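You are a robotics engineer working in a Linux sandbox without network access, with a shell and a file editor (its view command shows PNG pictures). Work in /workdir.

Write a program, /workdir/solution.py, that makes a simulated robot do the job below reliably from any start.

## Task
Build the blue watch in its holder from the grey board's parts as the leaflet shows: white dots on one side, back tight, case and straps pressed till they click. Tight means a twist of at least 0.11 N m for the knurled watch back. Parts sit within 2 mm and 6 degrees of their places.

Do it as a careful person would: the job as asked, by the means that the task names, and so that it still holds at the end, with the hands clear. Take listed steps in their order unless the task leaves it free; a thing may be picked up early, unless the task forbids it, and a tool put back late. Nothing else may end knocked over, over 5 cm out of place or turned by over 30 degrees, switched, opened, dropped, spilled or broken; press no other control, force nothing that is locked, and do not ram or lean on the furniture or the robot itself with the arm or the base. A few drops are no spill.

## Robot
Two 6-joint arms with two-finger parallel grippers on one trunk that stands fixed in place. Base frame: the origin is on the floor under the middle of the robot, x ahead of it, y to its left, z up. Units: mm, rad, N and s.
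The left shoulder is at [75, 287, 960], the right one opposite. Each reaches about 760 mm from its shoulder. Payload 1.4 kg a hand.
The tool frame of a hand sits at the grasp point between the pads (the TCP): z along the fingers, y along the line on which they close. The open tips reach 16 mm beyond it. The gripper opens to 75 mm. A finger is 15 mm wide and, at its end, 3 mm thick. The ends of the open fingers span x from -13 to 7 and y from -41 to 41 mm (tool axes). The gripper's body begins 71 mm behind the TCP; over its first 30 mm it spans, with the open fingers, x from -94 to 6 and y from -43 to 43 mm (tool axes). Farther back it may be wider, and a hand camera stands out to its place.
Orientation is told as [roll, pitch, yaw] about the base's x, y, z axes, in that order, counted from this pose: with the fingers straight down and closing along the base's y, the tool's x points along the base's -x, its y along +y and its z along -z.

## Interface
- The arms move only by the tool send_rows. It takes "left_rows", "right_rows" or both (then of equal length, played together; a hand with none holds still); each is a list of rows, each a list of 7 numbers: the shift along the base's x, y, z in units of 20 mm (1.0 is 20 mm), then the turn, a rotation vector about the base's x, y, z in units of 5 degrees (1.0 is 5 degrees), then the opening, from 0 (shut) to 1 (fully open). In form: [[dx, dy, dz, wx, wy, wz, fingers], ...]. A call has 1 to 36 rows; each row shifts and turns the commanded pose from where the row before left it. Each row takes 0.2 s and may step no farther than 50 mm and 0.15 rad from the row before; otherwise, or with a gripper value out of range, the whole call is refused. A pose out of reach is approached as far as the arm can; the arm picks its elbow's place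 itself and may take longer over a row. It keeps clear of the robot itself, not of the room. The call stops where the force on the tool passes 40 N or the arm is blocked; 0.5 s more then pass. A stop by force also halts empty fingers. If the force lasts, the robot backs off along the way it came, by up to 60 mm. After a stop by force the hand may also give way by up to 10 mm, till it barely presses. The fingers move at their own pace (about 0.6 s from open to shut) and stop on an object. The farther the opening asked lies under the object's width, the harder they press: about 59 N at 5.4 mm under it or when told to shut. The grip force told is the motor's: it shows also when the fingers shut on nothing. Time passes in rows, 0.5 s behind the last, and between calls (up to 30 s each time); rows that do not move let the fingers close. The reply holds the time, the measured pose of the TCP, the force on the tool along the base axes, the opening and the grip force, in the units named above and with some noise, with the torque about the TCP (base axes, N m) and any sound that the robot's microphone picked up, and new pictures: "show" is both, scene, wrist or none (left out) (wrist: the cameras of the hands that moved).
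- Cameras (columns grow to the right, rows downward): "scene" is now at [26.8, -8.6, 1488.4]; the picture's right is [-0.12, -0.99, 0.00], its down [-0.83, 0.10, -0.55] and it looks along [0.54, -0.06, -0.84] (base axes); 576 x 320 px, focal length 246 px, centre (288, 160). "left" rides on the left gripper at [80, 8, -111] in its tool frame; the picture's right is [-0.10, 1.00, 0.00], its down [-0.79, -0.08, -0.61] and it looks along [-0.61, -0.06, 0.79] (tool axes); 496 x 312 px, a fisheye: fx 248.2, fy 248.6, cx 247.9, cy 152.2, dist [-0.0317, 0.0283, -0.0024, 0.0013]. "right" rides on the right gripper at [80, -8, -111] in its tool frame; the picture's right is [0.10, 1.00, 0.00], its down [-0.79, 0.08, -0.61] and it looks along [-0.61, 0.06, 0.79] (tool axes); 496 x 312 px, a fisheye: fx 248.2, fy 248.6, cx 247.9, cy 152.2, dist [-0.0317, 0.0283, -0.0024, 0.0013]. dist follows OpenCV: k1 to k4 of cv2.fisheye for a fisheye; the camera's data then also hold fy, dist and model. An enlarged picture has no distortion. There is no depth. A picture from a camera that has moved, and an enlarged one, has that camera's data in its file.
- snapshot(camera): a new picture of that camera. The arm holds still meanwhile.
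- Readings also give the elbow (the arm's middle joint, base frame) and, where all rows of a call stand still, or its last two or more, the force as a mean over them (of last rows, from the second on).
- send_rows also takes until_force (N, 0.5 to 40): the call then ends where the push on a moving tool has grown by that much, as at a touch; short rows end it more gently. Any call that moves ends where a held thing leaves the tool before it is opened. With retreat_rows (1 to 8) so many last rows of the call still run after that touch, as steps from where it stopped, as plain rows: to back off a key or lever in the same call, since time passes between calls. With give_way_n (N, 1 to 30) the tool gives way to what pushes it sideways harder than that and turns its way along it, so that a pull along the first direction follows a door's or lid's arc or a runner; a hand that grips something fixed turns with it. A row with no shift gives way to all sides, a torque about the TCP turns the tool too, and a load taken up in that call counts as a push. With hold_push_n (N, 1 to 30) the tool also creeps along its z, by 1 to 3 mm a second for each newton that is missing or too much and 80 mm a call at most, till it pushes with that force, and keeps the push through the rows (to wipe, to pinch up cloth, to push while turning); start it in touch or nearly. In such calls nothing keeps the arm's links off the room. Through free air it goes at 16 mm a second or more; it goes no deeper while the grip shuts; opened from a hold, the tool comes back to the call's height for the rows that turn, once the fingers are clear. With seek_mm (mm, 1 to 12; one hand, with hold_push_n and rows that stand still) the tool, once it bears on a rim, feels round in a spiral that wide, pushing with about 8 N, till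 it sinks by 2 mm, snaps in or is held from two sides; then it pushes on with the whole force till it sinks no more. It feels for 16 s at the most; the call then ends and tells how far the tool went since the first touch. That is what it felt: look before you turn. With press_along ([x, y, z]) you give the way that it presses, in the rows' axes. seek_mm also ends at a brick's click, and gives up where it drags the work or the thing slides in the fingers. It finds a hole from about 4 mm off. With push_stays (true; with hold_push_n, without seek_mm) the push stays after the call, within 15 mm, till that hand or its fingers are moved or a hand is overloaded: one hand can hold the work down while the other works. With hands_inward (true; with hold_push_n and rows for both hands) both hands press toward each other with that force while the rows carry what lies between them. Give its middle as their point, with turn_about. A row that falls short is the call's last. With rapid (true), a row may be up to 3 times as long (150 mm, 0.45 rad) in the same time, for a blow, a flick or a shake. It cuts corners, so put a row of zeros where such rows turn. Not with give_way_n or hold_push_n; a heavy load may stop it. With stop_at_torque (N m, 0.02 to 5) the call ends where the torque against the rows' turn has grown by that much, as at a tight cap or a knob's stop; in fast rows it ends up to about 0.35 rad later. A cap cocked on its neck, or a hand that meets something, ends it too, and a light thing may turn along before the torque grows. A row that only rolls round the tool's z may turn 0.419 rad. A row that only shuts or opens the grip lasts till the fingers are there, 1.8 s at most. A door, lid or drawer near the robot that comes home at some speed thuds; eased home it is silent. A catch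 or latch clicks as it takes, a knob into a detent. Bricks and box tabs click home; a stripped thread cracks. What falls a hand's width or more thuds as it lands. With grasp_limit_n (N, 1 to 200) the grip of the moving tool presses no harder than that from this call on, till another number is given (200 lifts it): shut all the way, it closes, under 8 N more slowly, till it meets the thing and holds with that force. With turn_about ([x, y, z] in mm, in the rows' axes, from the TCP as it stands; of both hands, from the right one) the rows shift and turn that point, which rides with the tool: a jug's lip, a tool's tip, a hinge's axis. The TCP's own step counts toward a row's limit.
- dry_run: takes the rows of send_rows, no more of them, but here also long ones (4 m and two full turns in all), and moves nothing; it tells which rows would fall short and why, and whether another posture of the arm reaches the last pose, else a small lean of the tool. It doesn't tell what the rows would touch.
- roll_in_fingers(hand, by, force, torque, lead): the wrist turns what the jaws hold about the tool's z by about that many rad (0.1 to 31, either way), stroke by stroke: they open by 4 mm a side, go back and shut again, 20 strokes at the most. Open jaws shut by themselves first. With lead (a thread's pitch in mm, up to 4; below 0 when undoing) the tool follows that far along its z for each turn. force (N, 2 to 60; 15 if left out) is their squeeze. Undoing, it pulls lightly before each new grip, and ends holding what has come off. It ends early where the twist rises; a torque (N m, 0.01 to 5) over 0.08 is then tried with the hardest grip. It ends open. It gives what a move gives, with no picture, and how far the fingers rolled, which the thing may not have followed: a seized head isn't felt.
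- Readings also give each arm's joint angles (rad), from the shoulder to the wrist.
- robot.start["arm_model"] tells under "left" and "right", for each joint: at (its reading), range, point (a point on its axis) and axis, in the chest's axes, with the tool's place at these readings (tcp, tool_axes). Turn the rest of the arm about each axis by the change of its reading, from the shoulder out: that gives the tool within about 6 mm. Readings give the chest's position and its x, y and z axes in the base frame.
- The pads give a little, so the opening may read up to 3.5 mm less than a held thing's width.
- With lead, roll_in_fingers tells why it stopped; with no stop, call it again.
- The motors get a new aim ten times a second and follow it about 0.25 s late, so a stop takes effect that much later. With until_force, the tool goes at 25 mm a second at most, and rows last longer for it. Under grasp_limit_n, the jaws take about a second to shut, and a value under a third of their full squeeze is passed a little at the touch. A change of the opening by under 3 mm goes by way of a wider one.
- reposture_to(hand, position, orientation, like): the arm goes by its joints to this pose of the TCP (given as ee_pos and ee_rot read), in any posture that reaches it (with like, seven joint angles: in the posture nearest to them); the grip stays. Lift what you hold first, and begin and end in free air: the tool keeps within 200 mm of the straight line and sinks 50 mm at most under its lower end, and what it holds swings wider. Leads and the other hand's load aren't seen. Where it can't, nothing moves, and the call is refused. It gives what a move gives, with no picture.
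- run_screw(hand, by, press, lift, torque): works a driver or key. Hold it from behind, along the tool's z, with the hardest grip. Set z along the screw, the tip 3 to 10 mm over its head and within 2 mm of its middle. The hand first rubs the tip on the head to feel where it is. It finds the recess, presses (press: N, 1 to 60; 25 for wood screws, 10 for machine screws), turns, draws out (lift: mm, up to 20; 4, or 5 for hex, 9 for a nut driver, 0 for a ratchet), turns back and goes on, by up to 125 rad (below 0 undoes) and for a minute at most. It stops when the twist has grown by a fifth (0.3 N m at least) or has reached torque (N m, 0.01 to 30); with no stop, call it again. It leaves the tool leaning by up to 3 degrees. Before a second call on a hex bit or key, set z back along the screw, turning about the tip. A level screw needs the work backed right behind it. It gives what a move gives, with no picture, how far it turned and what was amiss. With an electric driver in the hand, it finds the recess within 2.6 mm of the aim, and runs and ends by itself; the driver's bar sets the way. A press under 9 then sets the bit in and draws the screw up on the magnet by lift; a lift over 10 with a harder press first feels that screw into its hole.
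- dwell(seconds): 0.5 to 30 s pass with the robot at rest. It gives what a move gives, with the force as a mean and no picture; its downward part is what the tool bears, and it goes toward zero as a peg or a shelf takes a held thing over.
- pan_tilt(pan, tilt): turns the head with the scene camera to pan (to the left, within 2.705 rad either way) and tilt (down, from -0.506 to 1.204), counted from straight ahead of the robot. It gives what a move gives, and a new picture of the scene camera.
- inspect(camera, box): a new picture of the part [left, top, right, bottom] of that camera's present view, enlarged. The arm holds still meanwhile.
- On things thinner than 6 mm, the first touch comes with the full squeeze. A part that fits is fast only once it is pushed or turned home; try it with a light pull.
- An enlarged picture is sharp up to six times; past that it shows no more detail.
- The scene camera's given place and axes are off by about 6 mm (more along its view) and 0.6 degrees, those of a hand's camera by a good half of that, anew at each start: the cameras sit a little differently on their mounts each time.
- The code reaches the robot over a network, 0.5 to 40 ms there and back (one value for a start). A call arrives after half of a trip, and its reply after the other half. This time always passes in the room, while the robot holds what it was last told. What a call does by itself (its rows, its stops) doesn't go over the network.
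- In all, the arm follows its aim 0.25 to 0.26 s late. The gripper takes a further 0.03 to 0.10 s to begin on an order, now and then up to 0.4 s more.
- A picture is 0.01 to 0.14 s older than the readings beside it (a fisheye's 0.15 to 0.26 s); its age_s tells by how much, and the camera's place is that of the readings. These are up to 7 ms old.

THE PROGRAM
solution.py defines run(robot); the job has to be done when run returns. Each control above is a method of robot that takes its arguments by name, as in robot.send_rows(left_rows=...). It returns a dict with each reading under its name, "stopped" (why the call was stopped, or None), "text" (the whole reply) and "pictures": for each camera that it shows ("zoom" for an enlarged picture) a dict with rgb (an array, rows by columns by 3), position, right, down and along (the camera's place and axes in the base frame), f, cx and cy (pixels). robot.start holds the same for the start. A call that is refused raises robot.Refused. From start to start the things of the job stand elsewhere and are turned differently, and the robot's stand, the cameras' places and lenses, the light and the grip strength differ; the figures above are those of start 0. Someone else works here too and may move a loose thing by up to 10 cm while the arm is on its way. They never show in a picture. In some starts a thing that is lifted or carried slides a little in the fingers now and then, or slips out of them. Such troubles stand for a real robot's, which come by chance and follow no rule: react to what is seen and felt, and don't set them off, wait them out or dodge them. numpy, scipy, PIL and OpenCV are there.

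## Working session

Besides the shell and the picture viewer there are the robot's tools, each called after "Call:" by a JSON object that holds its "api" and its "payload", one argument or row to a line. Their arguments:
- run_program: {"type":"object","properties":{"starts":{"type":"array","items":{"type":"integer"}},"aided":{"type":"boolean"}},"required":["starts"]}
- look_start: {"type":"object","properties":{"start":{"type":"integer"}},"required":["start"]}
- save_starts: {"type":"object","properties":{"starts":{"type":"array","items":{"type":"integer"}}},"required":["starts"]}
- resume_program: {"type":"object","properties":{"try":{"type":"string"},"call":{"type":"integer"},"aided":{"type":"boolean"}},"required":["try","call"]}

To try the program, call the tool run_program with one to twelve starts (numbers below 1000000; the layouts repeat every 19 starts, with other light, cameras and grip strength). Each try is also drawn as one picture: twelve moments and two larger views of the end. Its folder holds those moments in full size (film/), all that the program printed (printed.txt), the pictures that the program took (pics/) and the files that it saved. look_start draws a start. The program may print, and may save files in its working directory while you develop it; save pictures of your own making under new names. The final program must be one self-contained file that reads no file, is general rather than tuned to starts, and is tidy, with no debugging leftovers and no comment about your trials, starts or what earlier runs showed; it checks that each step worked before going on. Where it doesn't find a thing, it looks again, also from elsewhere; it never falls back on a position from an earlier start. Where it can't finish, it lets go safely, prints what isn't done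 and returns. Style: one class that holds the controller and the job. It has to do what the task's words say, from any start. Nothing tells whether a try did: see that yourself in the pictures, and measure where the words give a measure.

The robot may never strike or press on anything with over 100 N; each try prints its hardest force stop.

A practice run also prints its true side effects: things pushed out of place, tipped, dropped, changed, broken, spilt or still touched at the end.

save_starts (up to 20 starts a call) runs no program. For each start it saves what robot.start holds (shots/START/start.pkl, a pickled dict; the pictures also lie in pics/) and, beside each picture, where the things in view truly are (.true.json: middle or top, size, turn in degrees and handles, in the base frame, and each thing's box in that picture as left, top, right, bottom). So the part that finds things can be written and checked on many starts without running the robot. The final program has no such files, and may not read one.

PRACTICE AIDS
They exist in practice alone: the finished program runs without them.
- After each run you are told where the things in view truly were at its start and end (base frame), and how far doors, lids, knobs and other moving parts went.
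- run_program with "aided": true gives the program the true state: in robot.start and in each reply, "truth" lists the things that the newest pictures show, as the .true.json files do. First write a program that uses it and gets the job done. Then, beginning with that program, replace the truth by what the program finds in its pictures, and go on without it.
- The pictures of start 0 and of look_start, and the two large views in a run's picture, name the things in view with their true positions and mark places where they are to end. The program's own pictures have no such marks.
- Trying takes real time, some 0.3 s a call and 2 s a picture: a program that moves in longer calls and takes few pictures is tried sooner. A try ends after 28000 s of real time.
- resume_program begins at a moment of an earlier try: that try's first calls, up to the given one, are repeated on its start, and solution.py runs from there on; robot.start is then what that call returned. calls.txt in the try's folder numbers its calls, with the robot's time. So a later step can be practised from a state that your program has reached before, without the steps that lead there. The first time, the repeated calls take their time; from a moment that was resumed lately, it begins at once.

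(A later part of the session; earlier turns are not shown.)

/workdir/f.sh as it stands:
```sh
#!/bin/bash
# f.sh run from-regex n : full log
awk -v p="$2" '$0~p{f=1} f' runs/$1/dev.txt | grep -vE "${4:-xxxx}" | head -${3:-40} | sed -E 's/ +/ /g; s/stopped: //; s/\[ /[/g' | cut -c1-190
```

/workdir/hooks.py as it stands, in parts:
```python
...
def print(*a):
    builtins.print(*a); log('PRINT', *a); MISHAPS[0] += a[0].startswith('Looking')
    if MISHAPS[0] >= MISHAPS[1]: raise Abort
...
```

```bash
cd /workdir && ./f.sh 038_start6 'drop_in display' 110 'search holder'
```

```text
drop_in display @call 280 t=465.4 real 443
 [37] search display n=1 r=2.5 score 1.61 [406.58 58.61 829.48] rpy[-0.2 2.7 0.6] moved [0.33 0.78 1.77] 0.1s
 [37] search case n=1 r=2 score 1.51 [407.23 58.84 797.33] rpy[0. 0. -0.5] moved [-0.2 0.33 0.05] 0.1s
 seen [-0.65 -0.23 31.25 -0.19 2.65 1.16] case [-0.2 0.33 0. ] rpy[0. 0. -0.5]
 settle True in 6: miss [0.27 -1.06 -1.44 0.22 -0.06 -0.12] F 4.3
 [38] search display n=1 r=2.5 score 1.72 [407.58 62.34 814.28] rpy[0.2 1.1 -0.9] moved [-0.35 -0.13 -0.27] 0.2s
 [38] search case n=1 r=2 score 1.48 [407.41 58.8 797.35] rpy[-0. -0. -0.8] moved [-0.03 0.29 0.07] 0.4s
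 seen [0.17 3.54 16.05 0.23 1.12 -0.09] case [-0.03 0.29 0. ] rpy[0. 0. -0.7]
 settle False in 4: miss [-0.36 -2.72 -3.24 0.25 -1.15 -0.06] F 4.6
 [39] search display n=1 r=2.5 score 1.75 [407.53 61.82 814.23] rpy[0.1 1.6 -1. ] moved [-0.05 0.03 -0.01] 0.1s
 [39] search case n=1 r=2 score 1.46 [407.44 58.28 797.33] rpy[-0. -0. -0.4] moved [-0. -0.22 0.05] 0.2s
 seen [0.09 3.54 16. 0.13 1.59 -0.59] case [-0. -0.22 0. ] rpy[0. 0. -0.4]
 settle False in 8: miss [-0.02 -0.95 -2.48 0.61 -1.78 -0.22] F 6.8
 [40] search display n=1 r=2.5 score 1.77 [407.46 60.2 813.99] rpy[-0.5 2.1 -0.1] moved [0.01 0.04 -0.02] 0.1s
 [40] search case n=1 r=2 score 1.47 [407.38 57.1 797.37] rpy[-0. -0. 0.6] moved [-0.06 -1.41 0.09] 0.1s
 seen [0.08 3.1 15.76 -0.56 2.08 -0.78] case [-0.06 -1.41 0. ] rpy[0. 0. 0.7]
 settle False in 12: miss [-1.33 1.82 -2.46 0.23 -1.07 0.58] F 2.5
 [41] search display n=1 r=2.5 score 1.71 [409.55 55.31 814.58] rpy[-0.5 0.6 0.3] moved [0.07 0.11 0.26] 0.1s
 [41] search case n=1 r=2 score 1.49 [407.37 56.85 797.33] rpy[0. -0. 0.6] moved [-0.06 -1.66 0.05] 0.1s
 seen [2.17 -1.54 16.35 -0.47 0.64 -0.31] case [-0.06 -1.66 0. ] rpy[0. 0. 0.6]
 settle False in 9: miss [-1.17 1.31 -1.47 -0.03 -1.38 -0. ] F 4.1
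 [42] search display n=1 r=2.5 score 1.75 [409.37 55.41 814.43] rpy[0.3 0.9 0.9] moved [0.08 0.06 0.04] 0.1s
 [42] search case n=1 r=2 score 1.49 [407.18 56.8 797.36] rpy[-0. -0. 0.2] moved [-0.25 -1.71 0.08] 0.2s
 seen [2.19 -1.39 16.2 0.31 0.92 0.77] case [-0.25 -1.71 0. ] rpy[0. 0. 0.2]
 settle False in 4: miss [-1.74 1.27 -2.78 0.39 0.05 -0.45] F 6.2
 [43] search display n=1 r=2.5 score 1.68 [408.98 55.39 814.56] rpy[-1. -0.4 0.7] moved [0.03 -0.08 0.06] 0.1s
 [43] search case n=1 r=2 score 1.45 [407.06 56.61 797.33] rpy[-0. -0. -0.2] moved [-0.38 -1.9 0.05] 0.2s
 seen [1.92 -1.22 16.33 -1.01 -0.39 0.88] case [-0.38 -1.9 0. ] rpy[0. 0. -0.2]
 settle False in 9: miss [-0.01 0.66 -1.64 0.35 -0.15 0.01] F 5.2
 [44] search display n=1 r=2.5 score 1.68 [408.6 55.11 814.62] rpy[-0.5 -0. -0.3] moved [0.02 0.02 0.03] 0.1s
 [44] search case n=1 r=2 score 1.46 [407.05 56.71 797.32] rpy[0. -0. -0.2] moved [-0.38 -1.8 0.04] 0.4s
 seen [1.55 -1.59 16.39 -0.53 -0.04 -0.09] case [-0.38 -1.8 0. ] rpy[0. 0. -0.2]
 settle False in 10: miss [-0.81 0.89 -1.91 -0.3 -0.48 -0.34] F 4.8
 [45] search display n=1 r=2.5 score 1.67 [408.31 55.85 814.58] rpy[0.7 0.3 0.3] moved [0.01 0.09 0.01] 0.2s
 [45] search case n=1 r=2 score 1.47 [407.02 57.32 797.34] rpy[-0. -0. -0.3] moved [-0.42 -1.19 0.06] 0.3s
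 seen [1.29 -1.47 16.35 0.67 0.29 0.6 ] case [-0.42 -1.19 0. ] rpy[0. 0. -0.2]
 settle False in 2: miss [12.01 -8.16 -0.04 -2.81 -3.5 -0.52] F 3.5
 [46] search display n=1 r=2.5 score 1.80 [393.95 64.83 812.33] rpy[2.8 4.1 0.2] moved [-0.1 -0.14 -0.38] 0.1s
 [46] search case n=1 r=2 score 1.57 [406.92 59.13 797.35] rpy[-0. -0. 0.1] moved [-0.52 0.62 0.08] 0.2s
 seen [-12.97 5.69 14.1 2.83 4.07 0.02] case [-0.52 0.62 0. ] rpy[0. 0. 0.1]
 settle False in 5: miss [7.21 -6.03 -0.44 -1.78 -1.06 -0.21] F 5.3
 [47] search display n=1 r=2.5 score 1.74 [395.55 64.22 811.82] rpy[2.7 2. 0.1] moved [-0.05 -0.04 -0.11] 0.1s
 [47] search case n=1 r=2 score 1.68 [407.83 58.8 797.42] rpy[-0. -0. 0.2] moved [0.39 0.29 0.14] 0.1s
 seen [-12.29 5.41 13.6 2.68 2.02 -0.06] case [0.39 0.29 0. ] rpy[0. 0. 0.2]
 settle False in 12: miss [2.2 0.04 1.34 -1.3 0.28 0.02] F 4.5
 [48] search display n=1 r=2.5 score 1.74 [403.8 57.42 809.88] rpy[1.1 0.5 -0.2] moved [-0.03 0.08 0.12] 0.1s
 [48] search case n=1 r=2 score 1.65 [407.79 57.69 797.44] rpy[-0. -0. -0.] moved [0.36 -0.82 0.16] 0.2s
 seen [-3.99 -0.27 11.65 1.05 0.49 -0.23] case [0.36 -0.82 0. ] rpy[0. 0. 0.]
 settle False in 12: miss [2.38 -0.61 1.74 -1.36 0.32 0.23] F 4.6
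 [49] search display n=1 r=2.5 score 1.72 [403.92 57.47 809.94] rpy[0.9 0.1 -0.1] moved [-0.02 -0.05 0.04] 0.1s
 [49] search case n=1 r=2 score 1.63 [407.86 57.67 797.43] rpy[-0. -0. -0.] moved [0.42 -0.84 0.16] 0.4s
 seen [-3.94 -0.2 11.71 0.9 0.15 -0.1 ] case [0.42 -0.84 0. ] rpy[0. 0. 0.]
 settle False in 6: miss [3.44 -0.55 1.66 -1.51 0.65 0.21] F 1.8
 [50] search display n=1 r=2.5 score 1.70 [403.96 57.5 810. ] rpy[1.2 -0.4 -0.2] moved [-0. -0.01 -0.02] 0.1s
 [50] search case n=1 r=2 score 1.64 [407.9 57.69 797.41] rpy[0. -0. -0.] moved [0.46 -0.82 0.13] 0.1s
 seen [-3.93 -0.19 11.77 1.22 -0.44 -0.17] case [0.46 -0.82 0. ] rpy[0. 0. -0.]
 settle False in 12: miss [-1.4 -0.06 1.04 -0.59 1. -0.05] F 0.6
 [51] search display n=1 r=2.5 score 1.69 [403.92 58.03 810.52] rpy[0.6 -0.8 0.1] moved [-0.02 -0.04 -0.01] 0.2s
 [51] search case n=1 r=2 score 1.49 [407.91 57.76 797.42] rpy[0. -0. -0.] moved [0.48 -0.75 0.14] 0.3s
 seen [-3.99 0.27 12.29 0.57 -0.82 0.1 ] case [0.48 -0.75 0. ] rpy[0. 0. 0.]
 settle False in 12: miss [-1.02 0.46 -0.89 -0.08 1.61 0.28] F -0.3
 [52] search display n=1 r=2.5 score 1.73 [403.97 57.71 812.73] rpy[0.3 -1.6 -0.2] moved [0. -0.01 -0.07] 0.1s
 [52] search case n=1 r=2 score 1.49 [408.02 57.15 797.3 ] rpy[0. 0. 0.1] moved [0.58 -1.36 0.03] 0.2s
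 seen [-4.04 0.56 14.5 0.32 -1.57 -0.34] case [0.58 -1.36 0. ] rpy[0. 0. 0.2]
 settle True in 9: miss [0.14 -0.32 1.27 -1.7 1.22 0.01] F 0.3
 [53] search display n=1 r=2.5 score 1.73 [403.87 57.53 811.88] rpy[1.8 -1.2 -0. ] moved [-0. 0.05 0.09] 0.2s
 [53] search case n=1 r=2 score 1.53 [407.89 56.62 797.37] rpy[-0. -0. 0.2] moved [0.45 -1.89 0.09] 0.4s
 seen [-4.02 0.91 13.65 1.75 -1.18 -0.19] case [0.45 -1.89 0. ] rpy[0. 0. 0.2]
PRINT Looking again, since the display does not come to rest over its seat.
survey @call 432 t=615.1 real 636
 [54] search board n=60 r=(200, 400) score 1.90 [471.6 -226.26 780.45] rpy[-0.4 -0.4 -0.1] moved [-48.4 -226.26 0.45] 3.1s
 [56] search board n=1 r=6 score 1.82 [471.36 -227.74 780.61] rpy[-0. -0.3 0.3] moved [-0.24 -1.48 0.16] 0.2s
 [56] search board n=1 r=6 score 1.43 [471.4 -225.22 780.55] rpy[-0.1 0.4 -179.6] moved [-0.2 1.04 0.11] 0.2s
 [54] search leaflet n=13 r=(100, 200) score 1.82 [527.91 176.56 783.32] rpy[2. -55.7 1.5] moved [15.51 28.59 1.08] 0.8s
put_down @call 439 t=627.2 real 669
 [57] search display n=1 r=2.5 score 1.97 [346.21 -62. 809.2 ] rpy[-0.6 0. -60.2] moved [-0.43 -0.15 -0.7 ] 0.1s
 release [348.88 -61.35 793.43] rpy[0.7 -0.6 -59.9] F 3.2
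 moved in release [-2.9 3.8 -5.2 1.2 0.8 0. ]
calibrate left @call 464 t=680.1 real 708
 fingers [-0.05 -0.05 0.09] 0.8
 errors [-1.45 7.57 -2.01 0.78 3.52 1.59] mount [82.14 9.37 -109.52]
calibrate right @call 470 t=697.6 real 725
 fingers [-0.3 -0.01 0.54] 0.84
 [59] search board n=25 r=40 score 2.11 [473.66 -217.59 777.61] rpy[1.1 0.4 1.6] moved [2.3 10.15 -3. ] 1.9s
 errors [-3.29 -7.84 2.95 -1.56 -0.17 -1.33] mount [77.74 -7.74 -106.46]
 [60] search display n=1 r=8 score 0.87 [520.89 -307.62 794.61] rpy[-0. -0. -2.5] moved [-6.42 4.82 0. ] 0.1s
 [60] search ring n=1 r=8 score 1.74 [459.89 -141.02 794.61] rpy[0. 0. 0.3] moved [0.48 1.78 -0.01] 0.0s
 [60] search back n=1 r=8 score 1.85 [459.39 -216.73 794.61] rpy[0. 0. 0.3] moved [-0.42 1.07 -0. ] 0.0s
 [60] search buckle strap n=1 r=8 score 1.80 [459.93 -267.84 794.63] rpy[-0. -0. 0.2] moved [0.36 -0.03 0.02] 0.0s
 [60] search holed strap n=1 r=8 score 2.26 [408.79 -208.42 794.64] rpy[-0.1 -0. 0.6] moved [-0.46 -0.35 0.03] 0.0s
spot display @call 476 t=712.3 real 741
 [61] search display n=36 r=(155, 290) score 1.98 [365.57 -52.49 783.65] rpy[0. -0. -61.1] moved [-95.79 175.26 0.03] 8.6s
mount display @call 477 t=712.3 real 750
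 plan left 0.5
take left display @call 477 t=712.3 real 750
 plan left 0.5
 [62] search display n=49 r=25 score 1.91 [363.72 -55.68 781.13] rpy[0.6 0. -62.5] moved [-3.63 -2.92 1.13] 3.6s
 plan left 0.0
 [63] search display n=9 r=8 score 2.01 [362.54 -55.8 780.06] rpy[0.4 -0. -62.4] moved [-1.18 -0.13 0.06] 0.9s
 settle True in 1: miss [-0.66 -0.6 -0.13 -0.56 -0.17 0.09] F 0.5
 settle True in 3: miss [-0.43 0.16 0.28 -0.01 -0.27 0.09] F 0.0
 held [0.7 0. 17.12] rpy[-179.8 0.1 89.9] w 33.3 55.6 tool [362.91 -57.34 861.23] rpy[-0.3 -0.2 -152.5] true (496, [371.0, -51.0, 848.0], -152.0, 1)
drop_in display @call 496 t=749.0 real 781
 call 497 send_rows t=751.4 stopped in row 9 (left hand): the held thing left the tool; the commanded pose is now the measured one {'stopped in row 9 (left hand)': 'the held thing left the t
PRINT Looking again, since the display slipped out of the left hand.
survey @call 497 t=751.4 real 782
 [64] search board n=60 r=(200, 400) score 1.90 [471.62 -226.27 780.45] rpy[-0.4 -0.4 -0.1] moved [-48.38 -226.27 0.45] 2.3s
 [66] search board n=1 r=6 score 1.80 [471.4 -225.33 780.58] rpy[0. -0.4 0.3] moved [-0.22 0.94 0.13] 0.1s
 [66] search board n=1 r=6 score 1.43 [471.43 -225.22 780.56] rpy[-0.1 0.4 -179.6] moved [-0.2 1.05 0.11] 0.1s
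 [64] search leaflet n=13 r=(100, 200) score 1.82 [527.94 176.56 783.32] rpy[2.1 -55.7 1.5] moved [15.52 28.59 1.08] 1.2s
```

```bash
cd /workdir && ./f.sh 038_start5 'mount holed' 90 'search holder'
```

```text
mount holed strap @call 1289 t=1877.4 real 1725
 plan left inf
 plan right 1.0
take right holed strap @call 1292 t=1888.7 real 1732
 plan right 1.0
 [135] search holed strap n=49 r=25 score 2.49 [444. -205.71 794.21] rpy[-0.5 1.1 -0.7] moved [-0.49 1.57 -0.47] 1.8s
 plan right 1.0
 [136] search holed strap n=9 r=8 score 2.52 [443.27 -205.46 795.24] rpy[-0.4 -0.1 -0.7] moved [-0.73 0.25 0.55] 0.4s
 settle True in 1: miss [1.1 0.38 -0.34 0.29 -1.03 -0.04] F 0.6
 settle True in 7: miss [0.65 -0.42 0.68 0.3 -0.52 -0.04] F -0.7
 held [45.96 0. 15.87] rpy[-179.7 0.3 89.8] w 17.8 51.0 tool [443.01 -251.74 859.2 ] rpy[-0.5 -0.3 -91. ] true (1311, [439.0, -260.0, 845.0], 89.0, 3)
put_down @call 1311 t=1916.4 real 1751
 [137] search holed strap n=1 r=2.5 score 2.37 [395.18 -22.48 810.43] rpy[-0.4 1. -179.7] moved [-0.18 1.2 -0.29] 0.1s
 release [395.73 -22.28 782.82] rpy[0.6 0.6 179.9] F 2.6
 moved in release [3.4 0.3 0.3 0.2 -0.7 0.2]
 plan left 0.1
take left holed strap @call 1333 t=1957.6 real 1778
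 plan left 0.1
 [138] search holed strap n=49 r=25 score 2.59 [393.32 -22.04 782.82] rpy[-0.7 0.6 -179.5] moved [-2.4 0.24 2.82] 2.3s
 plan left 0.1
 [139] search holed strap n=9 r=8 score 2.59 [392.28 -22.87 779.23] rpy[-1. 0.1 -179.6] moved [-1.04 -0.83 -0.77] 0.6s
 settle True in 3: miss [-0.09 0.34 1.51 -0.24 -0.13 -0.39] F -0.1
 settle True in 11: miss [-0.71 0.67 -0.8 0.23 0.31 -0.05] F 5.0
PRINT Looking again, since the holed strap slipped out of the left hand.
survey @call 1360 t=1995.4 real 1800
 call 1361 send_rows t=1996.2 stopped in row 2 (left hand): the held thing left the tool; the commanded pose is now the measured one {'stopped in row 2 (left hand)': 'the held thing left the
PRINT Looking again, since the left arm was stopped in row 2 (left hand): the held thing left the tool; the commanded pose is now the measured one.
ABORT
```

```bash
cd /workdir && cat j.sh; awk '$1>=280 && $1<=375' runs/038_start6/joints.txt | cut -c1-150; ls runs/038_start6 runs/038_start6/film
```

```text
#!/bin/bash
# j.sh run a b
awk -v a=$2 -v b=$3 '$1>=a&&$1<=b{printf "%s %s cmd %4.0f %4.0f %4.0f %4.0f %4.0f %4.0f got %4.0f %4.0f %4.0f %4.0f %4.0f %4.0f F %s %s %s pos %s %s %s\n",$1,$2,$3,$4,$5,$6,$7,$8,$9,$10,$11,$12,$13,$14,$15,$16,$17,$18,$19,$20}' runs/$1/joints.txt | sed -E 's/ +/ /g'
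280 l -0.6 -30.1 -5.3 23.5 0.0 0.6 -0.0 -33.0 -4.0 18.0 0.0 0.0 0.2 -0.2 -0.4 335.9 -85.5 864.2
281 l 340.6 -66.1 106.7 -34.4 -14.1 686.0 329.0 -64.0 91.0 -18.0 0.0 686.0 1.0 -0.8 -0.2 406.8 46.5 867.4
282 l 7.1 31.1 61.3 -84.9 -11.0 1.5 11.0 1.0 59.0 -76.0 -11.0 0.0 -0.4 -0.1 0.4 408.5 48.0 851.6
283 l 0.0 19.3 0.0 -3.1 0.0 0.0 2.0 18.0 9.0 -13.0 0.0 2.0 -0.6 0.0 0.2 407.4 49.4 842.4
285 l -13.3 -21.1 96.0 -120.2 40.3 -9.0 -11.0 0.0 70.0 -87.0 32.0 -4.0 1.4 -2.4 3.1 407.6 51.0 826.7
286 l 0.0 -7.8 21.4 -26.8 -8.7 -2.9 -0.0 -19.0 31.0 -30.0 -2.0 -3.0 0.0 0.7 4.2 407.3 51.1 827.0
287 l 0.0 5.1 0.0 -3.7 -1.5 0.0 -0.0 0.0 0.0 -1.0 0.0 1.0 0.1 -0.9 5.1 407.1 50.8 826.8
288 l 0.0 1.5 0.0 -2.2 -1.5 -1.5 -0.0 0.0 0.0 0.0 0.0 -1.0 0.9 -0.3 3.6 407.2 51.0 826.7
289 l 0.0 1.5 0.0 -2.6 -1.5 0.0 -0.0 1.0 0.0 0.0 0.0 0.0 -0.2 0.8 4.2 407.1 50.8 826.6
290 l 0.0 1.5 0.0 -2.4 -1.5 0.0 -0.0 0.0 0.0 0.0 0.0 0.0 0.0 -0.1 4.3 407.1 50.7 826.5
292 l 0.0 3.1 0.0 -8.9 -12.5 0.0 -0.0 0.0 2.0 -4.0 -4.0 -2.0 0.4 0.1 6.4 407.2 50.5 826.3
293 l 0.0 2.8 0.0 -8.8 -10.5 8.0 -0.0 -1.0 0.0 -2.0 0.0 3.0 0.5 -0.5 6.8 407.2 50.0 826.2
294 l 0.0 2.7 0.0 -6.3 -9.5 0.0 2.0 0.0 0.0 0.0 -1.0 0.0 -0.8 0.2 7.6 407.4 50.1 826.0
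295 l -0.0 -10.8 -13.5 24.3 -0.0 -0.0 -0.0 0.0 0.0 0.0 -2.0 0.0 0.3 0.2 4.6 407.3 50.0 826.6
297 l 0.0 8.3 0.0 -20.1 -9.8 11.7 -2.0 0.0 -2.0 -3.0 -3.0 11.0 -1.6 0.8 3.5 406.9 48.6 826.2
298 l 0.0 1.9 0.0 -5.8 -4.4 0.0 2.0 0.0 0.0 0.0 -2.0 0.0 -0.8 2.0 5.4 407.0 48.5 826.2
299 l 0.0 1.9 0.0 -5.3 -4.2 0.0 -2.0 0.0 0.0 0.0 -2.0 2.0 -2.1 2.1 5.4 406.8 48.2 826.1
300 l 0.0 1.8 0.0 -5.1 -2.1 0.0 2.0 0.0 0.0 0.0 -3.0 0.0 -1.2 1.2 5.8 406.9 48.1 826.0
301 l 0.0 1.6 0.0 -4.4 -1.8 0.0 -0.0 1.0 -2.0 0.0 0.0 0.0 -2.4 3.3 4.8 406.9 48.1 825.8
302 l 0.0 1.5 0.0 -4.1 -1.8 0.0 -0.0 2.0 -1.0 2.0 0.0 0.0 -3.4 2.8 4.9 407.3 47.9 825.6
303 l 0.0 0.0 4.7 -8.8 -2.4 0.0 2.0 0.0 0.0 -2.0 -2.0 0.0 -0.8 1.1 7.2 407.5 47.9 825.6
304 l 0.0 -10.2 -12.8 23.0 -0.0 -0.0 -0.0 -2.0 0.0 2.0 0.0 0.0 -0.3 1.1 6.8 407.3 47.6 826.4
306 l -14.3 12.2 0.0 -20.9 39.3 30.3 -11.0 2.0 0.0 -9.0 22.0 28.0 -2.2 2.6 4.3 407.4 45.9 826.5
307 l 0.0 1.5 0.0 -2.2 -14.6 0.0 -0.0 2.0 -4.0 -3.0 -5.0 3.0 -2.1 3.4 4.1 408.0 43.8 826.5
308 l 0.0 2.9 0.0 0.0 0.0 6.0 -2.0 0.0 0.0 -4.0 -2.0 0.0 -0.9 2.8 5.5 408.5 42.9 826.4
309 l 0.0 2.0 0.0 8.6 0.0 -10.5 -0.0 0.0 0.0 0.0 0.0 -3.0 -0.5 1.9 6.3 408.5 42.9 826.3
310 l 0.0 1.8 0.0 3.6 0.0 -2.1 -0.0 0.0 0.0 0.0 0.0 -2.0 -1.6 1.9 5.6 408.5 42.8 826.2
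311 l 0.0 1.5 0.0 4.2 0.0 -3.3 -0.0 0.0 0.0 0.0 0.0 -2.0 -1.8 1.1 5.8 408.5 42.9 826.2
312 l 0.0 1.5 0.0 3.7 0.0 -1.5 -0.0 0.0 0.0 0.0 0.0 0.0 -1.4 2.5 5.6 408.4 42.8 826.1
313 l 0.0 1.5 0.0 4.2 0.0 -4.7 -0.0 2.0 -3.0 4.0 -1.0 -3.0 -1.6 3.7 7.0 408.4 42.8 826.0
314 l 0.0 1.5 0.0 4.2 0.0 -4.3 -0.0 3.0 -4.0 5.0 0.0 -2.0 -1.6 2.9 6.8 408.4 42.7 826.1
315 l 0.0 1.5 0.0 2.3 5.7 15.2 -0.0 0.0 0.0 0.0 1.0 3.0 -0.6 2.3 6.0 408.3 42.8 826.1
316 l 0.0 1.5 0.0 3.7 0.0 -13.8 -1.0 0.0 -2.0 0.0 2.0 -5.0 -1.2 2.1 7.5 408.3 42.7 825.9
317 l 0.0 -10.6 -13.4 23.9 -0.0 0.0 -0.0 0.0 -1.0 3.0 0.0 0.0 -1.7 2.8 2.5 408.3 42.6 826.8
319 l 0.0 10.1 0.0 3.1 0.0 13.2 -0.0 4.0 -4.0 4.0 0.0 4.0 -1.0 2.8 5.5 408.2 42.6 826.2
320 l 0.0 3.9 0.0 3.7 0.0 3.1 -0.0 3.0 -5.0 5.0 -2.0 0.0 -1.2 1.5 6.1 408.2 42.7 826.0
321 l 0.0 2.6 0.0 3.7 0.0 4.4 -0.0 4.0 -5.0 5.0 2.0 1.0 -1.8 2.0 5.4 407.8 42.6 825.8
322 l 0.0 3.4 0.0 5.4 0.0 0.0 -0.0 0.0 0.0 0.0 0.0 2.0 -0.3 0.8 6.2 407.7 42.7 825.8
323 l 0.0 1.5 0.0 2.9 0.0 0.0 -0.0 0.0 0.0 0.0 0.0 0.0 -1.0 1.3 6.2 407.7 42.7 825.7
324 l 0.0 1.5 0.0 3.0 0.0 0.0 -0.0 1.0 -2.0 2.0 0.0 0.0 -0.4 1.4 6.7 407.6 42.6 825.6
325 l 0.0 1.5 0.0 3.7 0.0 -7.7 -0.0 4.0 -5.0 5.0 0.0 0.0 -0.6 1.9 5.8 407.7 42.7 825.4
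326 l 0.0 1.5 0.0 3.2 0.0 0.0 -0.0 0.0 0.0 0.0 -2.0 -2.0 -0.4 2.0 7.4 407.6 42.6 825.4
327 l 0.0 -10.3 -13.3 23.5 -0.0 0.0 -0.0 -2.0 -2.0 4.0 0.0 0.0 -0.7 1.6 4.1 407.5 42.7 826.0
329 l 0.0 7.8 0.0 5.4 -9.1 -7.3 -0.0 2.0 -2.0 1.0 0.0 -1.0 0.9 1.6 5.8 407.3 42.5 825.8
330 l 0.0 1.7 0.0 4.1 0.0 0.0 -0.0 8.0 -12.0 14.0 0.0 -2.0 0.3 1.2 6.6 407.4 42.6 825.4
331 l -3.5 -34.8 64.0 -56.9 12.1 -3.7 -2.0 -33.0 54.0 -55.0 4.0 0.0 1.5 -1.1 8.1 406.9 42.9 825.9
332 l 0.0 -11.5 -14.4 25.9 -0.0 -0.0 -0.0 -1.0 0.0 3.0 -2.0 0.0 1.0 0.4 6.2 406.8 43.0 826.7
334 l 0.0 16.6 0.0 4.9 -10.2 -11.9 -0.0 1.0 0.0 2.0 -2.0 -12.0 -0.2 0.4 5.0 406.4 42.7 826.2
335 l 0.0 1.5 0.0 3.4 0.0 -1.5 -2.0 0.0 0.0 0.0 0.0 0.0 2.2 -0.3 6.3 406.5 42.5 826.3
336 l 0.0 1.5 0.0 4.2 0.0 -2.9 -0.0 0.0 0.0 3.0 -1.0 -11.0 0.0 1.1 4.9 405.8 42.8 826.3
337 l 0.0 2.3 0.0 0.0 8.4 16.9 -0.0 0.0 0.0 -1.0 1.0 7.0 1.4 0.8 5.1 405.9 42.7 826.2
338 l 0.0 1.5 0.0 2.6 0.0 -16.0 -0.0 0.0 0.0 1.0 2.0 -3.0 0.2 0.9 5.4 405.7 42.8 826.1
339 l 0.0 1.9 0.0 0.0 3.1 23.0 -0.0 6.0 -9.0 9.0 2.0 12.0 0.9 0.7 5.3 405.5 43.1 826.0
340 l 0.0 1.9 0.0 0.0 1.5 3.7 -0.0 1.0 0.0 -2.0 0.0 0.0 1.5 1.2 6.4 405.7 42.8 825.8
341 l 0.0 1.5 0.0 8.4 0.0 -18.5 -2.0 0.0 0.0 2.0 0.0 -5.0 1.7 1.0 7.3 405.4 43.0 825.5
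342 l -0.0 -10.4 -12.9 23.3 -0.0 0.0 -0.0 -1.0 -1.0 3.0 0.0 0.0 1.5 0.3 5.2 405.0 43.4 826.1
344 l 0.0 8.6 0.0 2.8 0.0 -1.5 -0.0 3.0 -2.0 4.0 0.0 -2.0 2.0 0.7 4.7 405.0 43.5 825.8
345 l 0.0 3.7 0.0 4.0 0.0 0.0 -0.0 5.0 -9.0 9.0 0.0 2.0 0.7 0.8 5.8 404.8 43.4 825.7
346 l 0.0 4.5 0.0 8.3 0.0 -3.3 -0.0 0.0 0.0 1.0 0.0 -7.0 1.9 0.1 5.6 404.6 43.5 825.4
347 l 0.0 1.9 0.0 0.0 2.7 25.3 -0.0 2.0 -3.0 2.0 2.0 17.0 2.0 0.5 6.5 404.3 43.8 825.3
348 l 0.0 1.5 0.0 1.5 0.0 -14.7 -0.0 0.0 0.0 0.0 0.0 -7.0 0.6 -0.6 6.6 404.6 43.8 825.2
349 l 0.0 1.5 0.0 1.5 0.0 -1.8 -0.0 0.0 0.0 0.0 0.0 0.0 2.8 -1.1 6.7 404.5 43.7 825.3
350 l 0.0 1.5 0.0 1.5 0.0 -3.0 -0.0 0.0 0.0 0.0 1.0 0.0 2.3 0.7 6.3 404.4 43.8 825.1
351 l 0.0 1.5 0.0 1.5 0.0 -2.5 -0.0 4.0 -6.0 7.0 -1.0 -7.0 1.3 0.4 6.7 404.5 43.8 825.0
352 l 0.0 1.5 0.0 0.0 1.5 19.1 -1.0 0.0 0.0 -2.0 3.0 11.0 3.0 -1.1 7.3 404.3 43.9 825.0
353 l 0.0 -10.3 -12.9 23.2 -0.0 -0.0 1.0 0.0 0.0 2.0 0.0 0.0 2.9 -0.7 4.8 404.4 43.9 825.7
355 l 0.0 10.6 0.0 2.3 0.0 -12.1 -0.0 0.0 0.0 2.0 0.0 -2.0 1.5 0.1 7.5 404.0 44.2 825.4
356 l 0.0 -10.5 -13.3 23.8 -0.0 -0.0 -1.0 5.0 4.0 56.0 -10.0 0.0 1.2 -1.6 3.5 391.9 53.0 823.4
358 l 2.9 -29.4 60.4 -104.5 7.5 -1.5 1.0 -23.0 37.0 -42.0 7.0 -2.0 0.6 -1.1 6.8 393.7 53.5 823.4
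359 l 0.0 0.0 0.0 -44.4 12.2 0.0 -1.0 -5.0 12.0 -18.0 8.0 11.0 -0.9 0.2 6.0 394.4 53.1 823.4
360 l 0.0 0.0 0.0 -39.5 9.3 -5.6 -0.0 -2.0 2.0 -5.0 6.0 0.0 -2.9 1.3 5.9 395.3 53.5 823.3
361 l 0.0 0.0 0.0 -37.6 3.9 -5.9 1.0 0.0 1.0 -5.0 1.0 -6.0 -3.9 1.2 7.7 396.9 53.6 823.6
362 l 0.0 -11.4 -13.2 24.5 -0.0 -0.0 -0.0 -2.0 -1.0 0.0 0.0 0.0 -1.5 1.3 5.3 396.9 53.6 823.9
364 l 0.0 0.0 0.0 -57.0 20.0 0.0 -1.0 2.0 5.0 -49.0 7.0 -1.0 -3.0 1.4 5.5 405.4 47.4 823.0
365 l 0.0 -1.5 0.0 -2.9 13.5 0.0 -0.0 0.0 0.0 2.0 0.0 -2.0 -4.2 2.1 4.5 405.5 47.5 823.0
366 l 0.0 -1.5 0.0 -2.9 12.7 0.0 -4.0 -2.0 1.0 -4.0 11.0 2.0 -4.2 0.6 5.5 405.6 47.5 823.2
367 l 15.3 -3.3 0.0 -5.3 -36.9 -7.1 7.0 -1.0 2.0 -1.0 -14.0 -2.0 -5.7 1.9 6.7 405.8 47.9 823.0
368 l 0.0 0.0 -1.8 0.0 19.7 0.0 2.0 0.0 0.0 0.0 0.0 0.0 -4.9 1.1 4.4 406.1 48.3 822.9
369 l 0.0 -1.5 0.0 -2.4 7.4 0.0 -0.0 0.0 -2.0 0.0 0.0 0.0 -5.3 0.7 4.9 406.1 48.3 822.8
370 l 0.0 -1.5 0.0 -2.1 7.4 0.0 -0.0 0.0 0.0 1.0 0.0 0.0 -5.5 0.7 4.6 406.2 48.4 823.0
371 l 0.0 -1.5 0.0 -2.4 6.7 0.0 -0.0 0.0 0.0 -1.0 2.0 0.0 -4.3 -0.2 5.0 406.3 48.4 823.1
372 l 0.0 0.0 -1.7 0.0 6.1 0.0 -2.0 0.0 0.0 1.0 1.0 2.0 -4.4 0.2 4.4 406.3 48.3 823.1
373 l 0.0 0.0 -1.5 0.0 6.4 0.0 -0.0 0.0 0.0 -1.0 0.0 0.0 -5.2 0.6 4.4 406.3 48.5 823.1
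374 l 0.0 0.0 -1.8 0.0 5.6 0.0 -0.0 0.0 0.0 0.0 2.0 0.0 -5.6 -0.4 5.6 406.4 48.4 823.2
375 l 0.0 0.0 -1.5 0.0 5.5 0.0 -0.0 1.0 -1.0 1.0 0.0 0.0 -7.0 2.1 4.5 406.4 48.5 823.1
runs/038_start6:
calls.txt
dev.txt
film
film.png
joints.txt
pics
printed.txt
solution.py
v

runs/038_start6/film:
00_0s.png
01_41s.png
02_76s.png
03_123s.png
04_173s.png
05_220s.png
06_313s.png
07_393s.png
08_549s.png
09_734s.png
10_805s.png
11_936s.png
```

```bash
cd /workdir && cat mont.py; ./f.sh 038_start6 'mount display' 40 'search holder' | head -40; python3 -c "
import cv2,numpy as np
ims=[cv2.resize(cv2.imread(f'runs/038_start6/v/{n:03}.jpg'),(500,500)) for n in (37,38,45,46,53,57)]
cv2.imwrite('/tmp/m.png',np.vstack([np.hstack(ims[:3]),np.hstack(ims[3:])]))"
```

```text
import sys, cv2, numpy as np
# usage: mont.py out cols scale files...
out, cols, sc = sys.argv[1], int(sys.argv[2]), float(sys.argv[3])
ims = []
for f in sys.argv[4:]:
    im = cv2.imread(f)
    im = cv2.resize(im, None, fx=sc, fy=sc, interpolation=cv2.INTER_CUBIC if sc > 1 else cv2.INTER_AREA)
    cv2.putText(im, f.split('/')[-1][:-4], (3, 12), 0, 0.45, (0, 255, 255), 1)
    ims.append(im)
H = max(i.shape[0] for i in ims); W = max(i.shape[1] for i in ims)
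ims = [cv2.copyMakeBorder(i, 0, H - i.shape[0], 0, W - i.shape[1], 0) for i in ims]
while len(ims) % cols: ims.append(ims[0] * 0)
cv2.imwrite(out, np.vstack([np.hstack(ims[i:i + cols]) for i in range(0, len(ims), cols)]))
mount display @call 228 t=365.7 real 358
 plan left inf
 plan right 3.7
take right display @call 231 t=378.2 real 368
 plan right 3.7
 [32] search display n=49 r=25 score 2.08 [526.32 -312.37 791.21] rpy[-0.1 0.1 0. ] moved [-1.41 0.23 -3.38] 4.0s
 plan right 3.7
 [33] search display n=9 r=8 score 2.04 [526.11 -312.06 794.57] rpy[-0.1 -0. -0.3] moved [-0.21 0.31 -0.02] 0.6s
 settle True in 1: miss [-0.61 -0.77 0.31 -0.21 -0.19 -0.12] F 1.3
 settle True in 1: miss [-0.44 -0.57 -0.18 -0.22 -0.08 -0.12] F 0.9
 held [1.03 0. 17.09] rpy[-179.9 0.2 -105.2] w 33.1 55.0 tool [526.73 -310.97 859.37] rpy[0.5 0.2 74.6] true (247, [530.0, -307.0, 845.0], -90.0, 0)
put_down @call 247 t=407.0 real 400
 [34] search display n=1 r=2.5 score 2.02 [337.89 -80.7 809.76] rpy[0.1 -1.4 -60.1] moved [-0.18 -0.06 0.07] 0.2s
 release [340. -77.53 783.68] rpy[0.3 -0.4 -59.9] F 1.7
 moved in release [-0.4 -0.5 -0.6 0.1 0.3 -0.1]
 plan left 0.0
take left display @call 262 t=436.0 real 421
 plan left 0.0
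 [35] search display n=49 r=25 score 2.02 [338.99 -78.01 783.98] rpy[-0.2 1.3 -59.7] moved [-1.01 -0.47 3.98] 2.0s
 plan left 0.0
 [36] search display n=9 r=8 score 2.03 [339.06 -78.49 779.8 ] rpy[-0.2 1. -59.6] moved [0.07 -0.48 -0.2 ] 1.8s
 settle True in 2: miss [0.52 0.05 -0.04 -0.15 -0.19 0.11] F -0.4
 settle True in 1: miss [0.61 -0.42 0.66 -0.05 -0.14 0.11] F 2.5
 held [0.45 0. 16.06] rpy[179.7 1. 90. ] w 33.0 54.7 tool [336.78 -75.19 860.65] rpy[-0.6 0.3 -149.6] true (280, [343.0, -71.0, 849.0], -148.0, 4)
drop_in display @call 280 t=465.4 real 443
 [37] search display n=1 r=2.5 score 1.61 [406.58 58.61 829.48] rpy[-0.2 2.7 0.6] moved [0.33 0.78 1.77] 0.1s
 [37] search case n=1 r=2 score 1.51 [407.23 58.84 797.33] rpy[0. 0. -0.5] moved [-0.2 0.33 0.05] 0.1s
 seen [-0.65 -0.23 31.25 -0.19 2.65 1.16] case [-0.2 0.33 0. ] rpy[0. 0. -0.5]
 settle True in 6: miss [0.27 -1.06 -1.44 0.22 -0.06 -0.12] F 4.3
 [38] search display n=1 r=2.5 score 1.72 [407.58 62.34 814.28] rpy[0.2 1.1 -0.9] moved [-0.35 -0.13 -0.27] 0.2s
 [38] search case n=1 r=2 score 1.48 [407.41 58.8 797.35] rpy[-0. -0. -0.8] moved [-0.03 0.29 0.07] 0.4s
 seen [0.17 3.54 16.05 0.23 1.12 -0.09] case [-0.03 0.29 0. ] rpy[0. 0. -0.7]
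 settle False in 4: miss [-0.36 -2.72 -3.24 0.25 -1.15 -0.06] F 4.6
 [39] search display n=1 r=2.5 score 1.75 [407.53 61.82 814.23] rpy[0.1 1.6 -1. ] moved [-0.05 0.03 -0.01] 0.1s
 [39] search case n=1 r=2 score 1.46 [407.44 58.28 797.33] rpy[-0. -0. -0.4] moved [-0. -0.22 0.05] 0.2s
 seen [0.09 3.54 16. 0.13 1.59 -0.59] case [-0. -0.22 0. ] rpy[0. 0. -0.4]
 settle False in 8: miss [-0.02 -0.95 -2.48 0.61 -1.78 -0.22] F 6.8
 [40] search display n=1 r=2.5 score 1.77 [407.46 60.2 813.99] rpy[-0.5 2.1 -0.1] moved [0.01 0.04 -0.02] 0.1s
 [40] search case n=1 r=2 score 1.47 [407.38 57.1 797.37] rpy[-0. -0. 0.6] moved [-0.06 -1.41 0.09] 0.1s
 seen [0.08 3.1 15.76 -0.56 2.08 -0.78] case [-0.06 -1.41 0. ] rpy[0. 0. 0.7]
```

View /tmp/m.png

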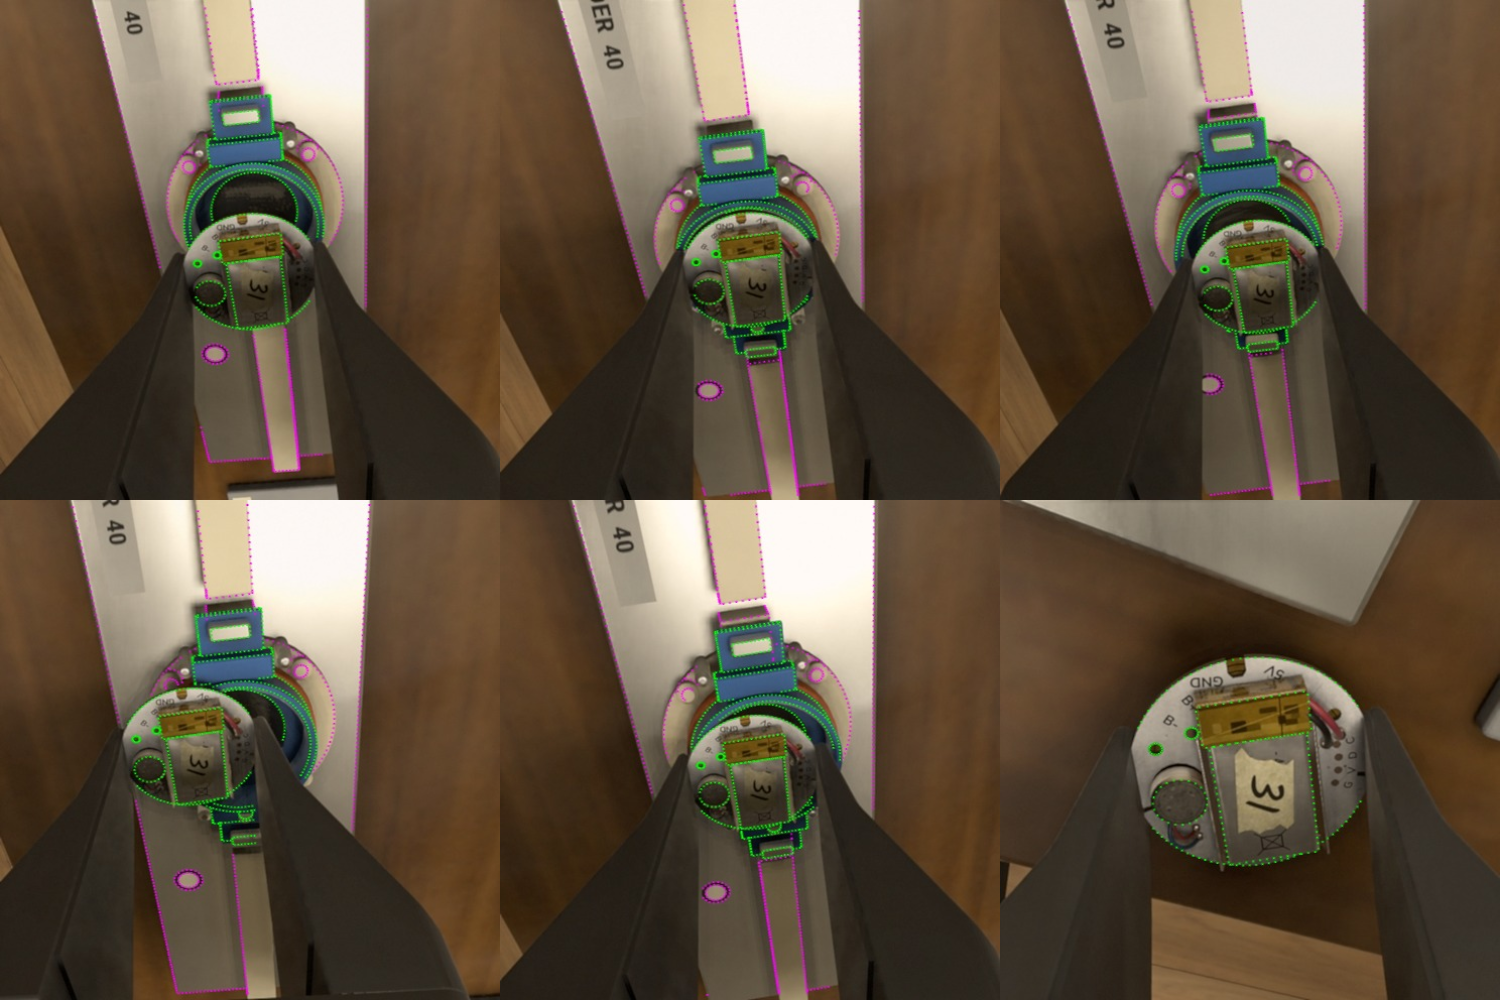

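```bash
cd /workdir && python3 -c "
import cv2,numpy as np
im=cv2.imread('runs/038_start6/film/08_549s.png'); print(im.shape)
"; python3 mont.py /tmp/m.png 2 1.0 runs/038_start6/film/07_393s.png runs/038_start6/film/08_549s.png runs/038_start6/film/09_734s.png runs/038_start6/film/10_805s.png; cat runs/038_start6/printed.txt | head -30
```

```text
(400, 640, 3)
Looking again, since the display does not come to rest over its seat.
Looking again, since the display slipped out of the left hand.
Looking again, since the case has left its seat.
dev abort
```

View /tmp/m.png

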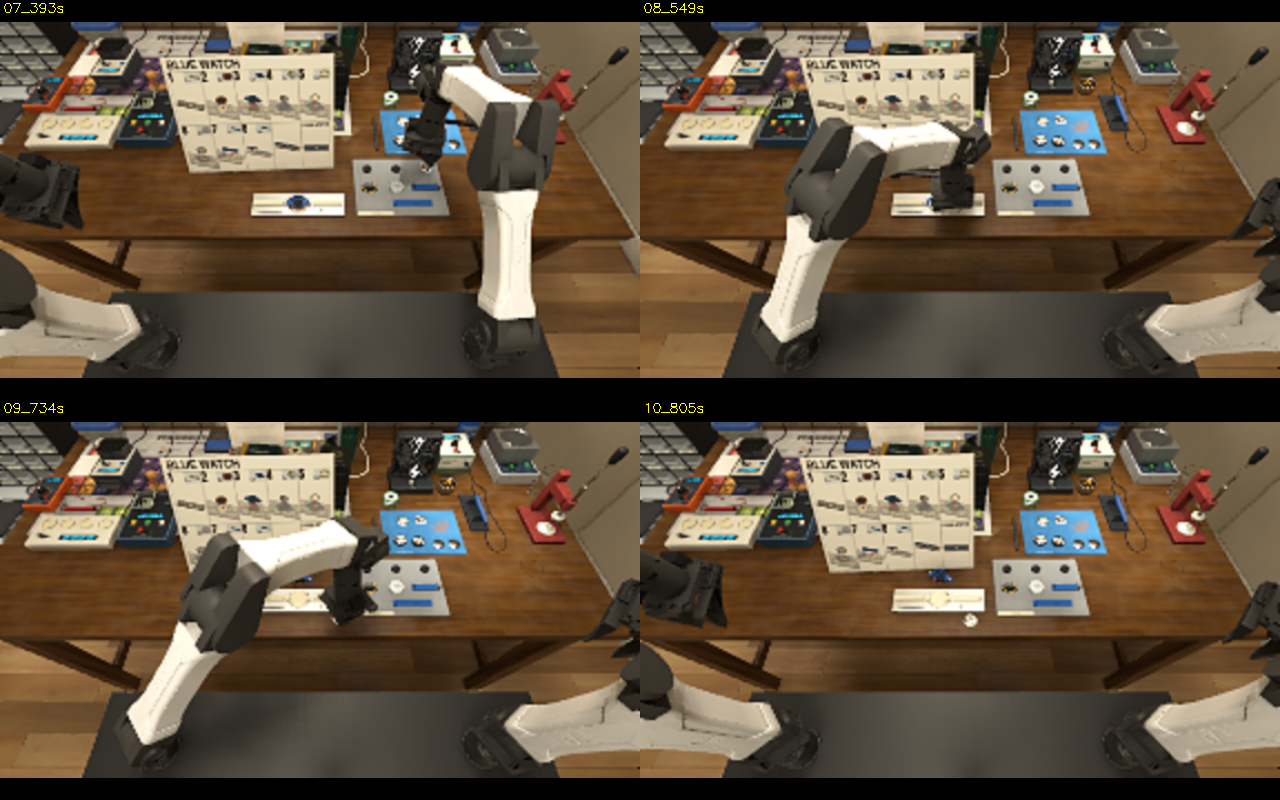

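```bash
cd /workdir && python3 mont.py /tmp/m.png 2 1.2 runs/038_start6/v/054.jpg runs/038_start6/v/055.jpg runs/038_start6/v/058.jpg runs/038_start6/v/062.jpg; awk '$1>=376 && $1<=440' runs/038_start6/joints.txt | cut -c1-150 | awk 'NR%3==0 || $1>425'; sed -n 425,440p runs/038_start6/calls.txt | cut -c1-200
```

```text
379 l 0.0 -1.5 0.0 -6.5 11.5 0.0 -0.0 0.0 0.0 0.0 2.0 0.0 -6.4 -1.3 5.6 406.5 48.7 823.3
382 l 0.0 -1.5 0.0 -5.9 17.6 0.0 -0.0 0.0 2.0 -2.0 1.0 0.0 -6.6 -1.8 5.7 407.4 48.9 823.7
385 l 0.0 -1.5 0.0 -4.2 5.2 0.0 -0.0 -2.0 -1.0 0.0 0.0 0.0 -7.8 -0.1 5.0 407.6 49.1 823.8
388 l 0.0 -1.5 0.0 -3.6 3.5 0.0 -0.0 0.0 0.0 0.0 0.0 -2.0 -9.8 0.9 4.6 407.8 49.3 823.8
392 l 0.0 -1.5 0.0 -6.8 10.0 0.0 -1.0 0.0 0.0 0.0 3.0 2.0 -9.1 0.1 5.6 407.9 49.8 824.0
395 l 0.0 -11.1 -12.2 23.3 -0.0 -0.0 -0.0 0.0 0.0 2.0 0.0 -2.0 -10.2 0.0 1.8 408.1 49.9 824.5
399 l 0.0 -1.5 0.0 -1.8 14.9 0.0 2.0 0.0 -1.0 -8.0 7.0 -3.0 -10.5 0.1 0.3 412.7 50.5 825.2
402 l 0.0 -1.5 0.0 3.9 -2.9 0.0 -0.0 0.0 0.0 0.0 0.0 0.0 -10.4 0.2 1.1 413.3 50.3 825.4
405 l 0.0 -1.5 0.0 3.4 -2.5 0.0 -0.0 0.0 0.0 0.0 0.0 0.0 -11.3 0.7 0.7 413.3 50.3 825.6
408 l 0.0 -1.5 0.0 3.0 -2.1 0.0 -0.0 0.0 0.0 0.0 -2.0 0.0 -9.2 -0.8 0.6 413.3 50.3 825.8
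412 l 0.0 -1.5 0.0 0.0 0.0 -4.9 -0.0 -2.0 0.0 -5.0 0.0 -11.0 -7.6 -1.2 -0.4 418.0 50.1 826.6
415 l 0.0 -1.5 0.0 1.6 -2.9 0.0 -0.0 0.0 -7.0 8.0 0.0 2.0 -10.1 1.5 -0.1 417.8 49.7 827.7
418 l 0.0 0.0 0.0 1.5 0.0 0.0 -0.0 0.0 0.0 0.0 0.0 0.0 -8.3 0.2 1.2 417.8 49.6 828.0
421 l 0.0 0.0 0.0 1.5 0.0 5.2 -0.0 0.0 0.0 0.0 0.0 0.0 -7.0 -0.8 -0.3 418.1 49.7 828.5
425 l 0.0 9.3 0.0 -11.8 1.5 0.0 -0.0 18.0 -3.0 -10.0 5.0 2.0 -7.4 -0.1 1.8 421.8 49.3 826.5
426 l 0.0 -5.5 0.0 0.0 -6.7 -4.1 -0.0 1.0 0.0 0.0 0.0 0.0 -10.0 1.1 0.5 421.9 49.3 826.5
427 l 0.0 -1.5 0.0 0.0 -1.5 0.0 -0.0 0.0 0.0 0.0 0.0 0.0 -10.2 0.8 0.1 422.0 49.3 826.5
428 l 0.0 -1.5 0.0 0.0 -1.5 0.0 -0.0 0.0 0.0 0.0 0.0 0.0 -10.4 0.8 0.7 422.0 49.2 826.5
429 l 0.0 -1.5 0.0 0.0 -1.5 0.0 -0.0 0.0 0.0 0.0 0.0 0.0 -11.1 1.0 0.1 422.0 49.2 826.6
430 l 0.0 -1.5 0.0 0.0 -1.5 0.0 -0.0 0.0 0.0 0.0 0.0 0.0 -11.0 2.3 0.7 422.0 49.2 826.6
431 l 0.0 -1.5 0.0 0.0 -1.5 0.0 -0.0 -1.0 0.0 0.0 0.0 0.0 -10.8 1.7 0.3 422.1 49.1 826.8
433 l 0.0 -76.1 -173.8 249.9 -0.0 -0.0 26.0 -60.0 -212.0 38.0 91.0 -33.0 0.3 -0.9 -0.9 482.6 33.7 916.8
434 l 1393.6 -660.5 554.6 272.9 -315.2 215.0 1379.0 -656.0 519.0 291.0 -297.0 216.0 1.5 0.0 0.7 283.2 496.2 989.0
435 l 10.7 -2.9 35.1 -16.6 -15.1 0.0 12.0 -5.0 29.0 -5.0 -15.0 5.0 0.9 0.5 0.5 278.4 492.4 982.1
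425 609.4 s send_rows
426 610.3 s send_rows
427 611.3 s send_rows
428 612.2 s send_rows
429 613.2 s send_rows
430 614.1 s send_rows
431 615.1 s send_rows
432 615.1 s inspect
433 618.2 s send_rows
434 625.0 s send_rows
435 626.2 s send_rows
436 627.2 s pan_tilt
437 627.3 s inspect
438 632.6 s inspect
439 636.5 s inspect
440 647.8 s send_rows
```

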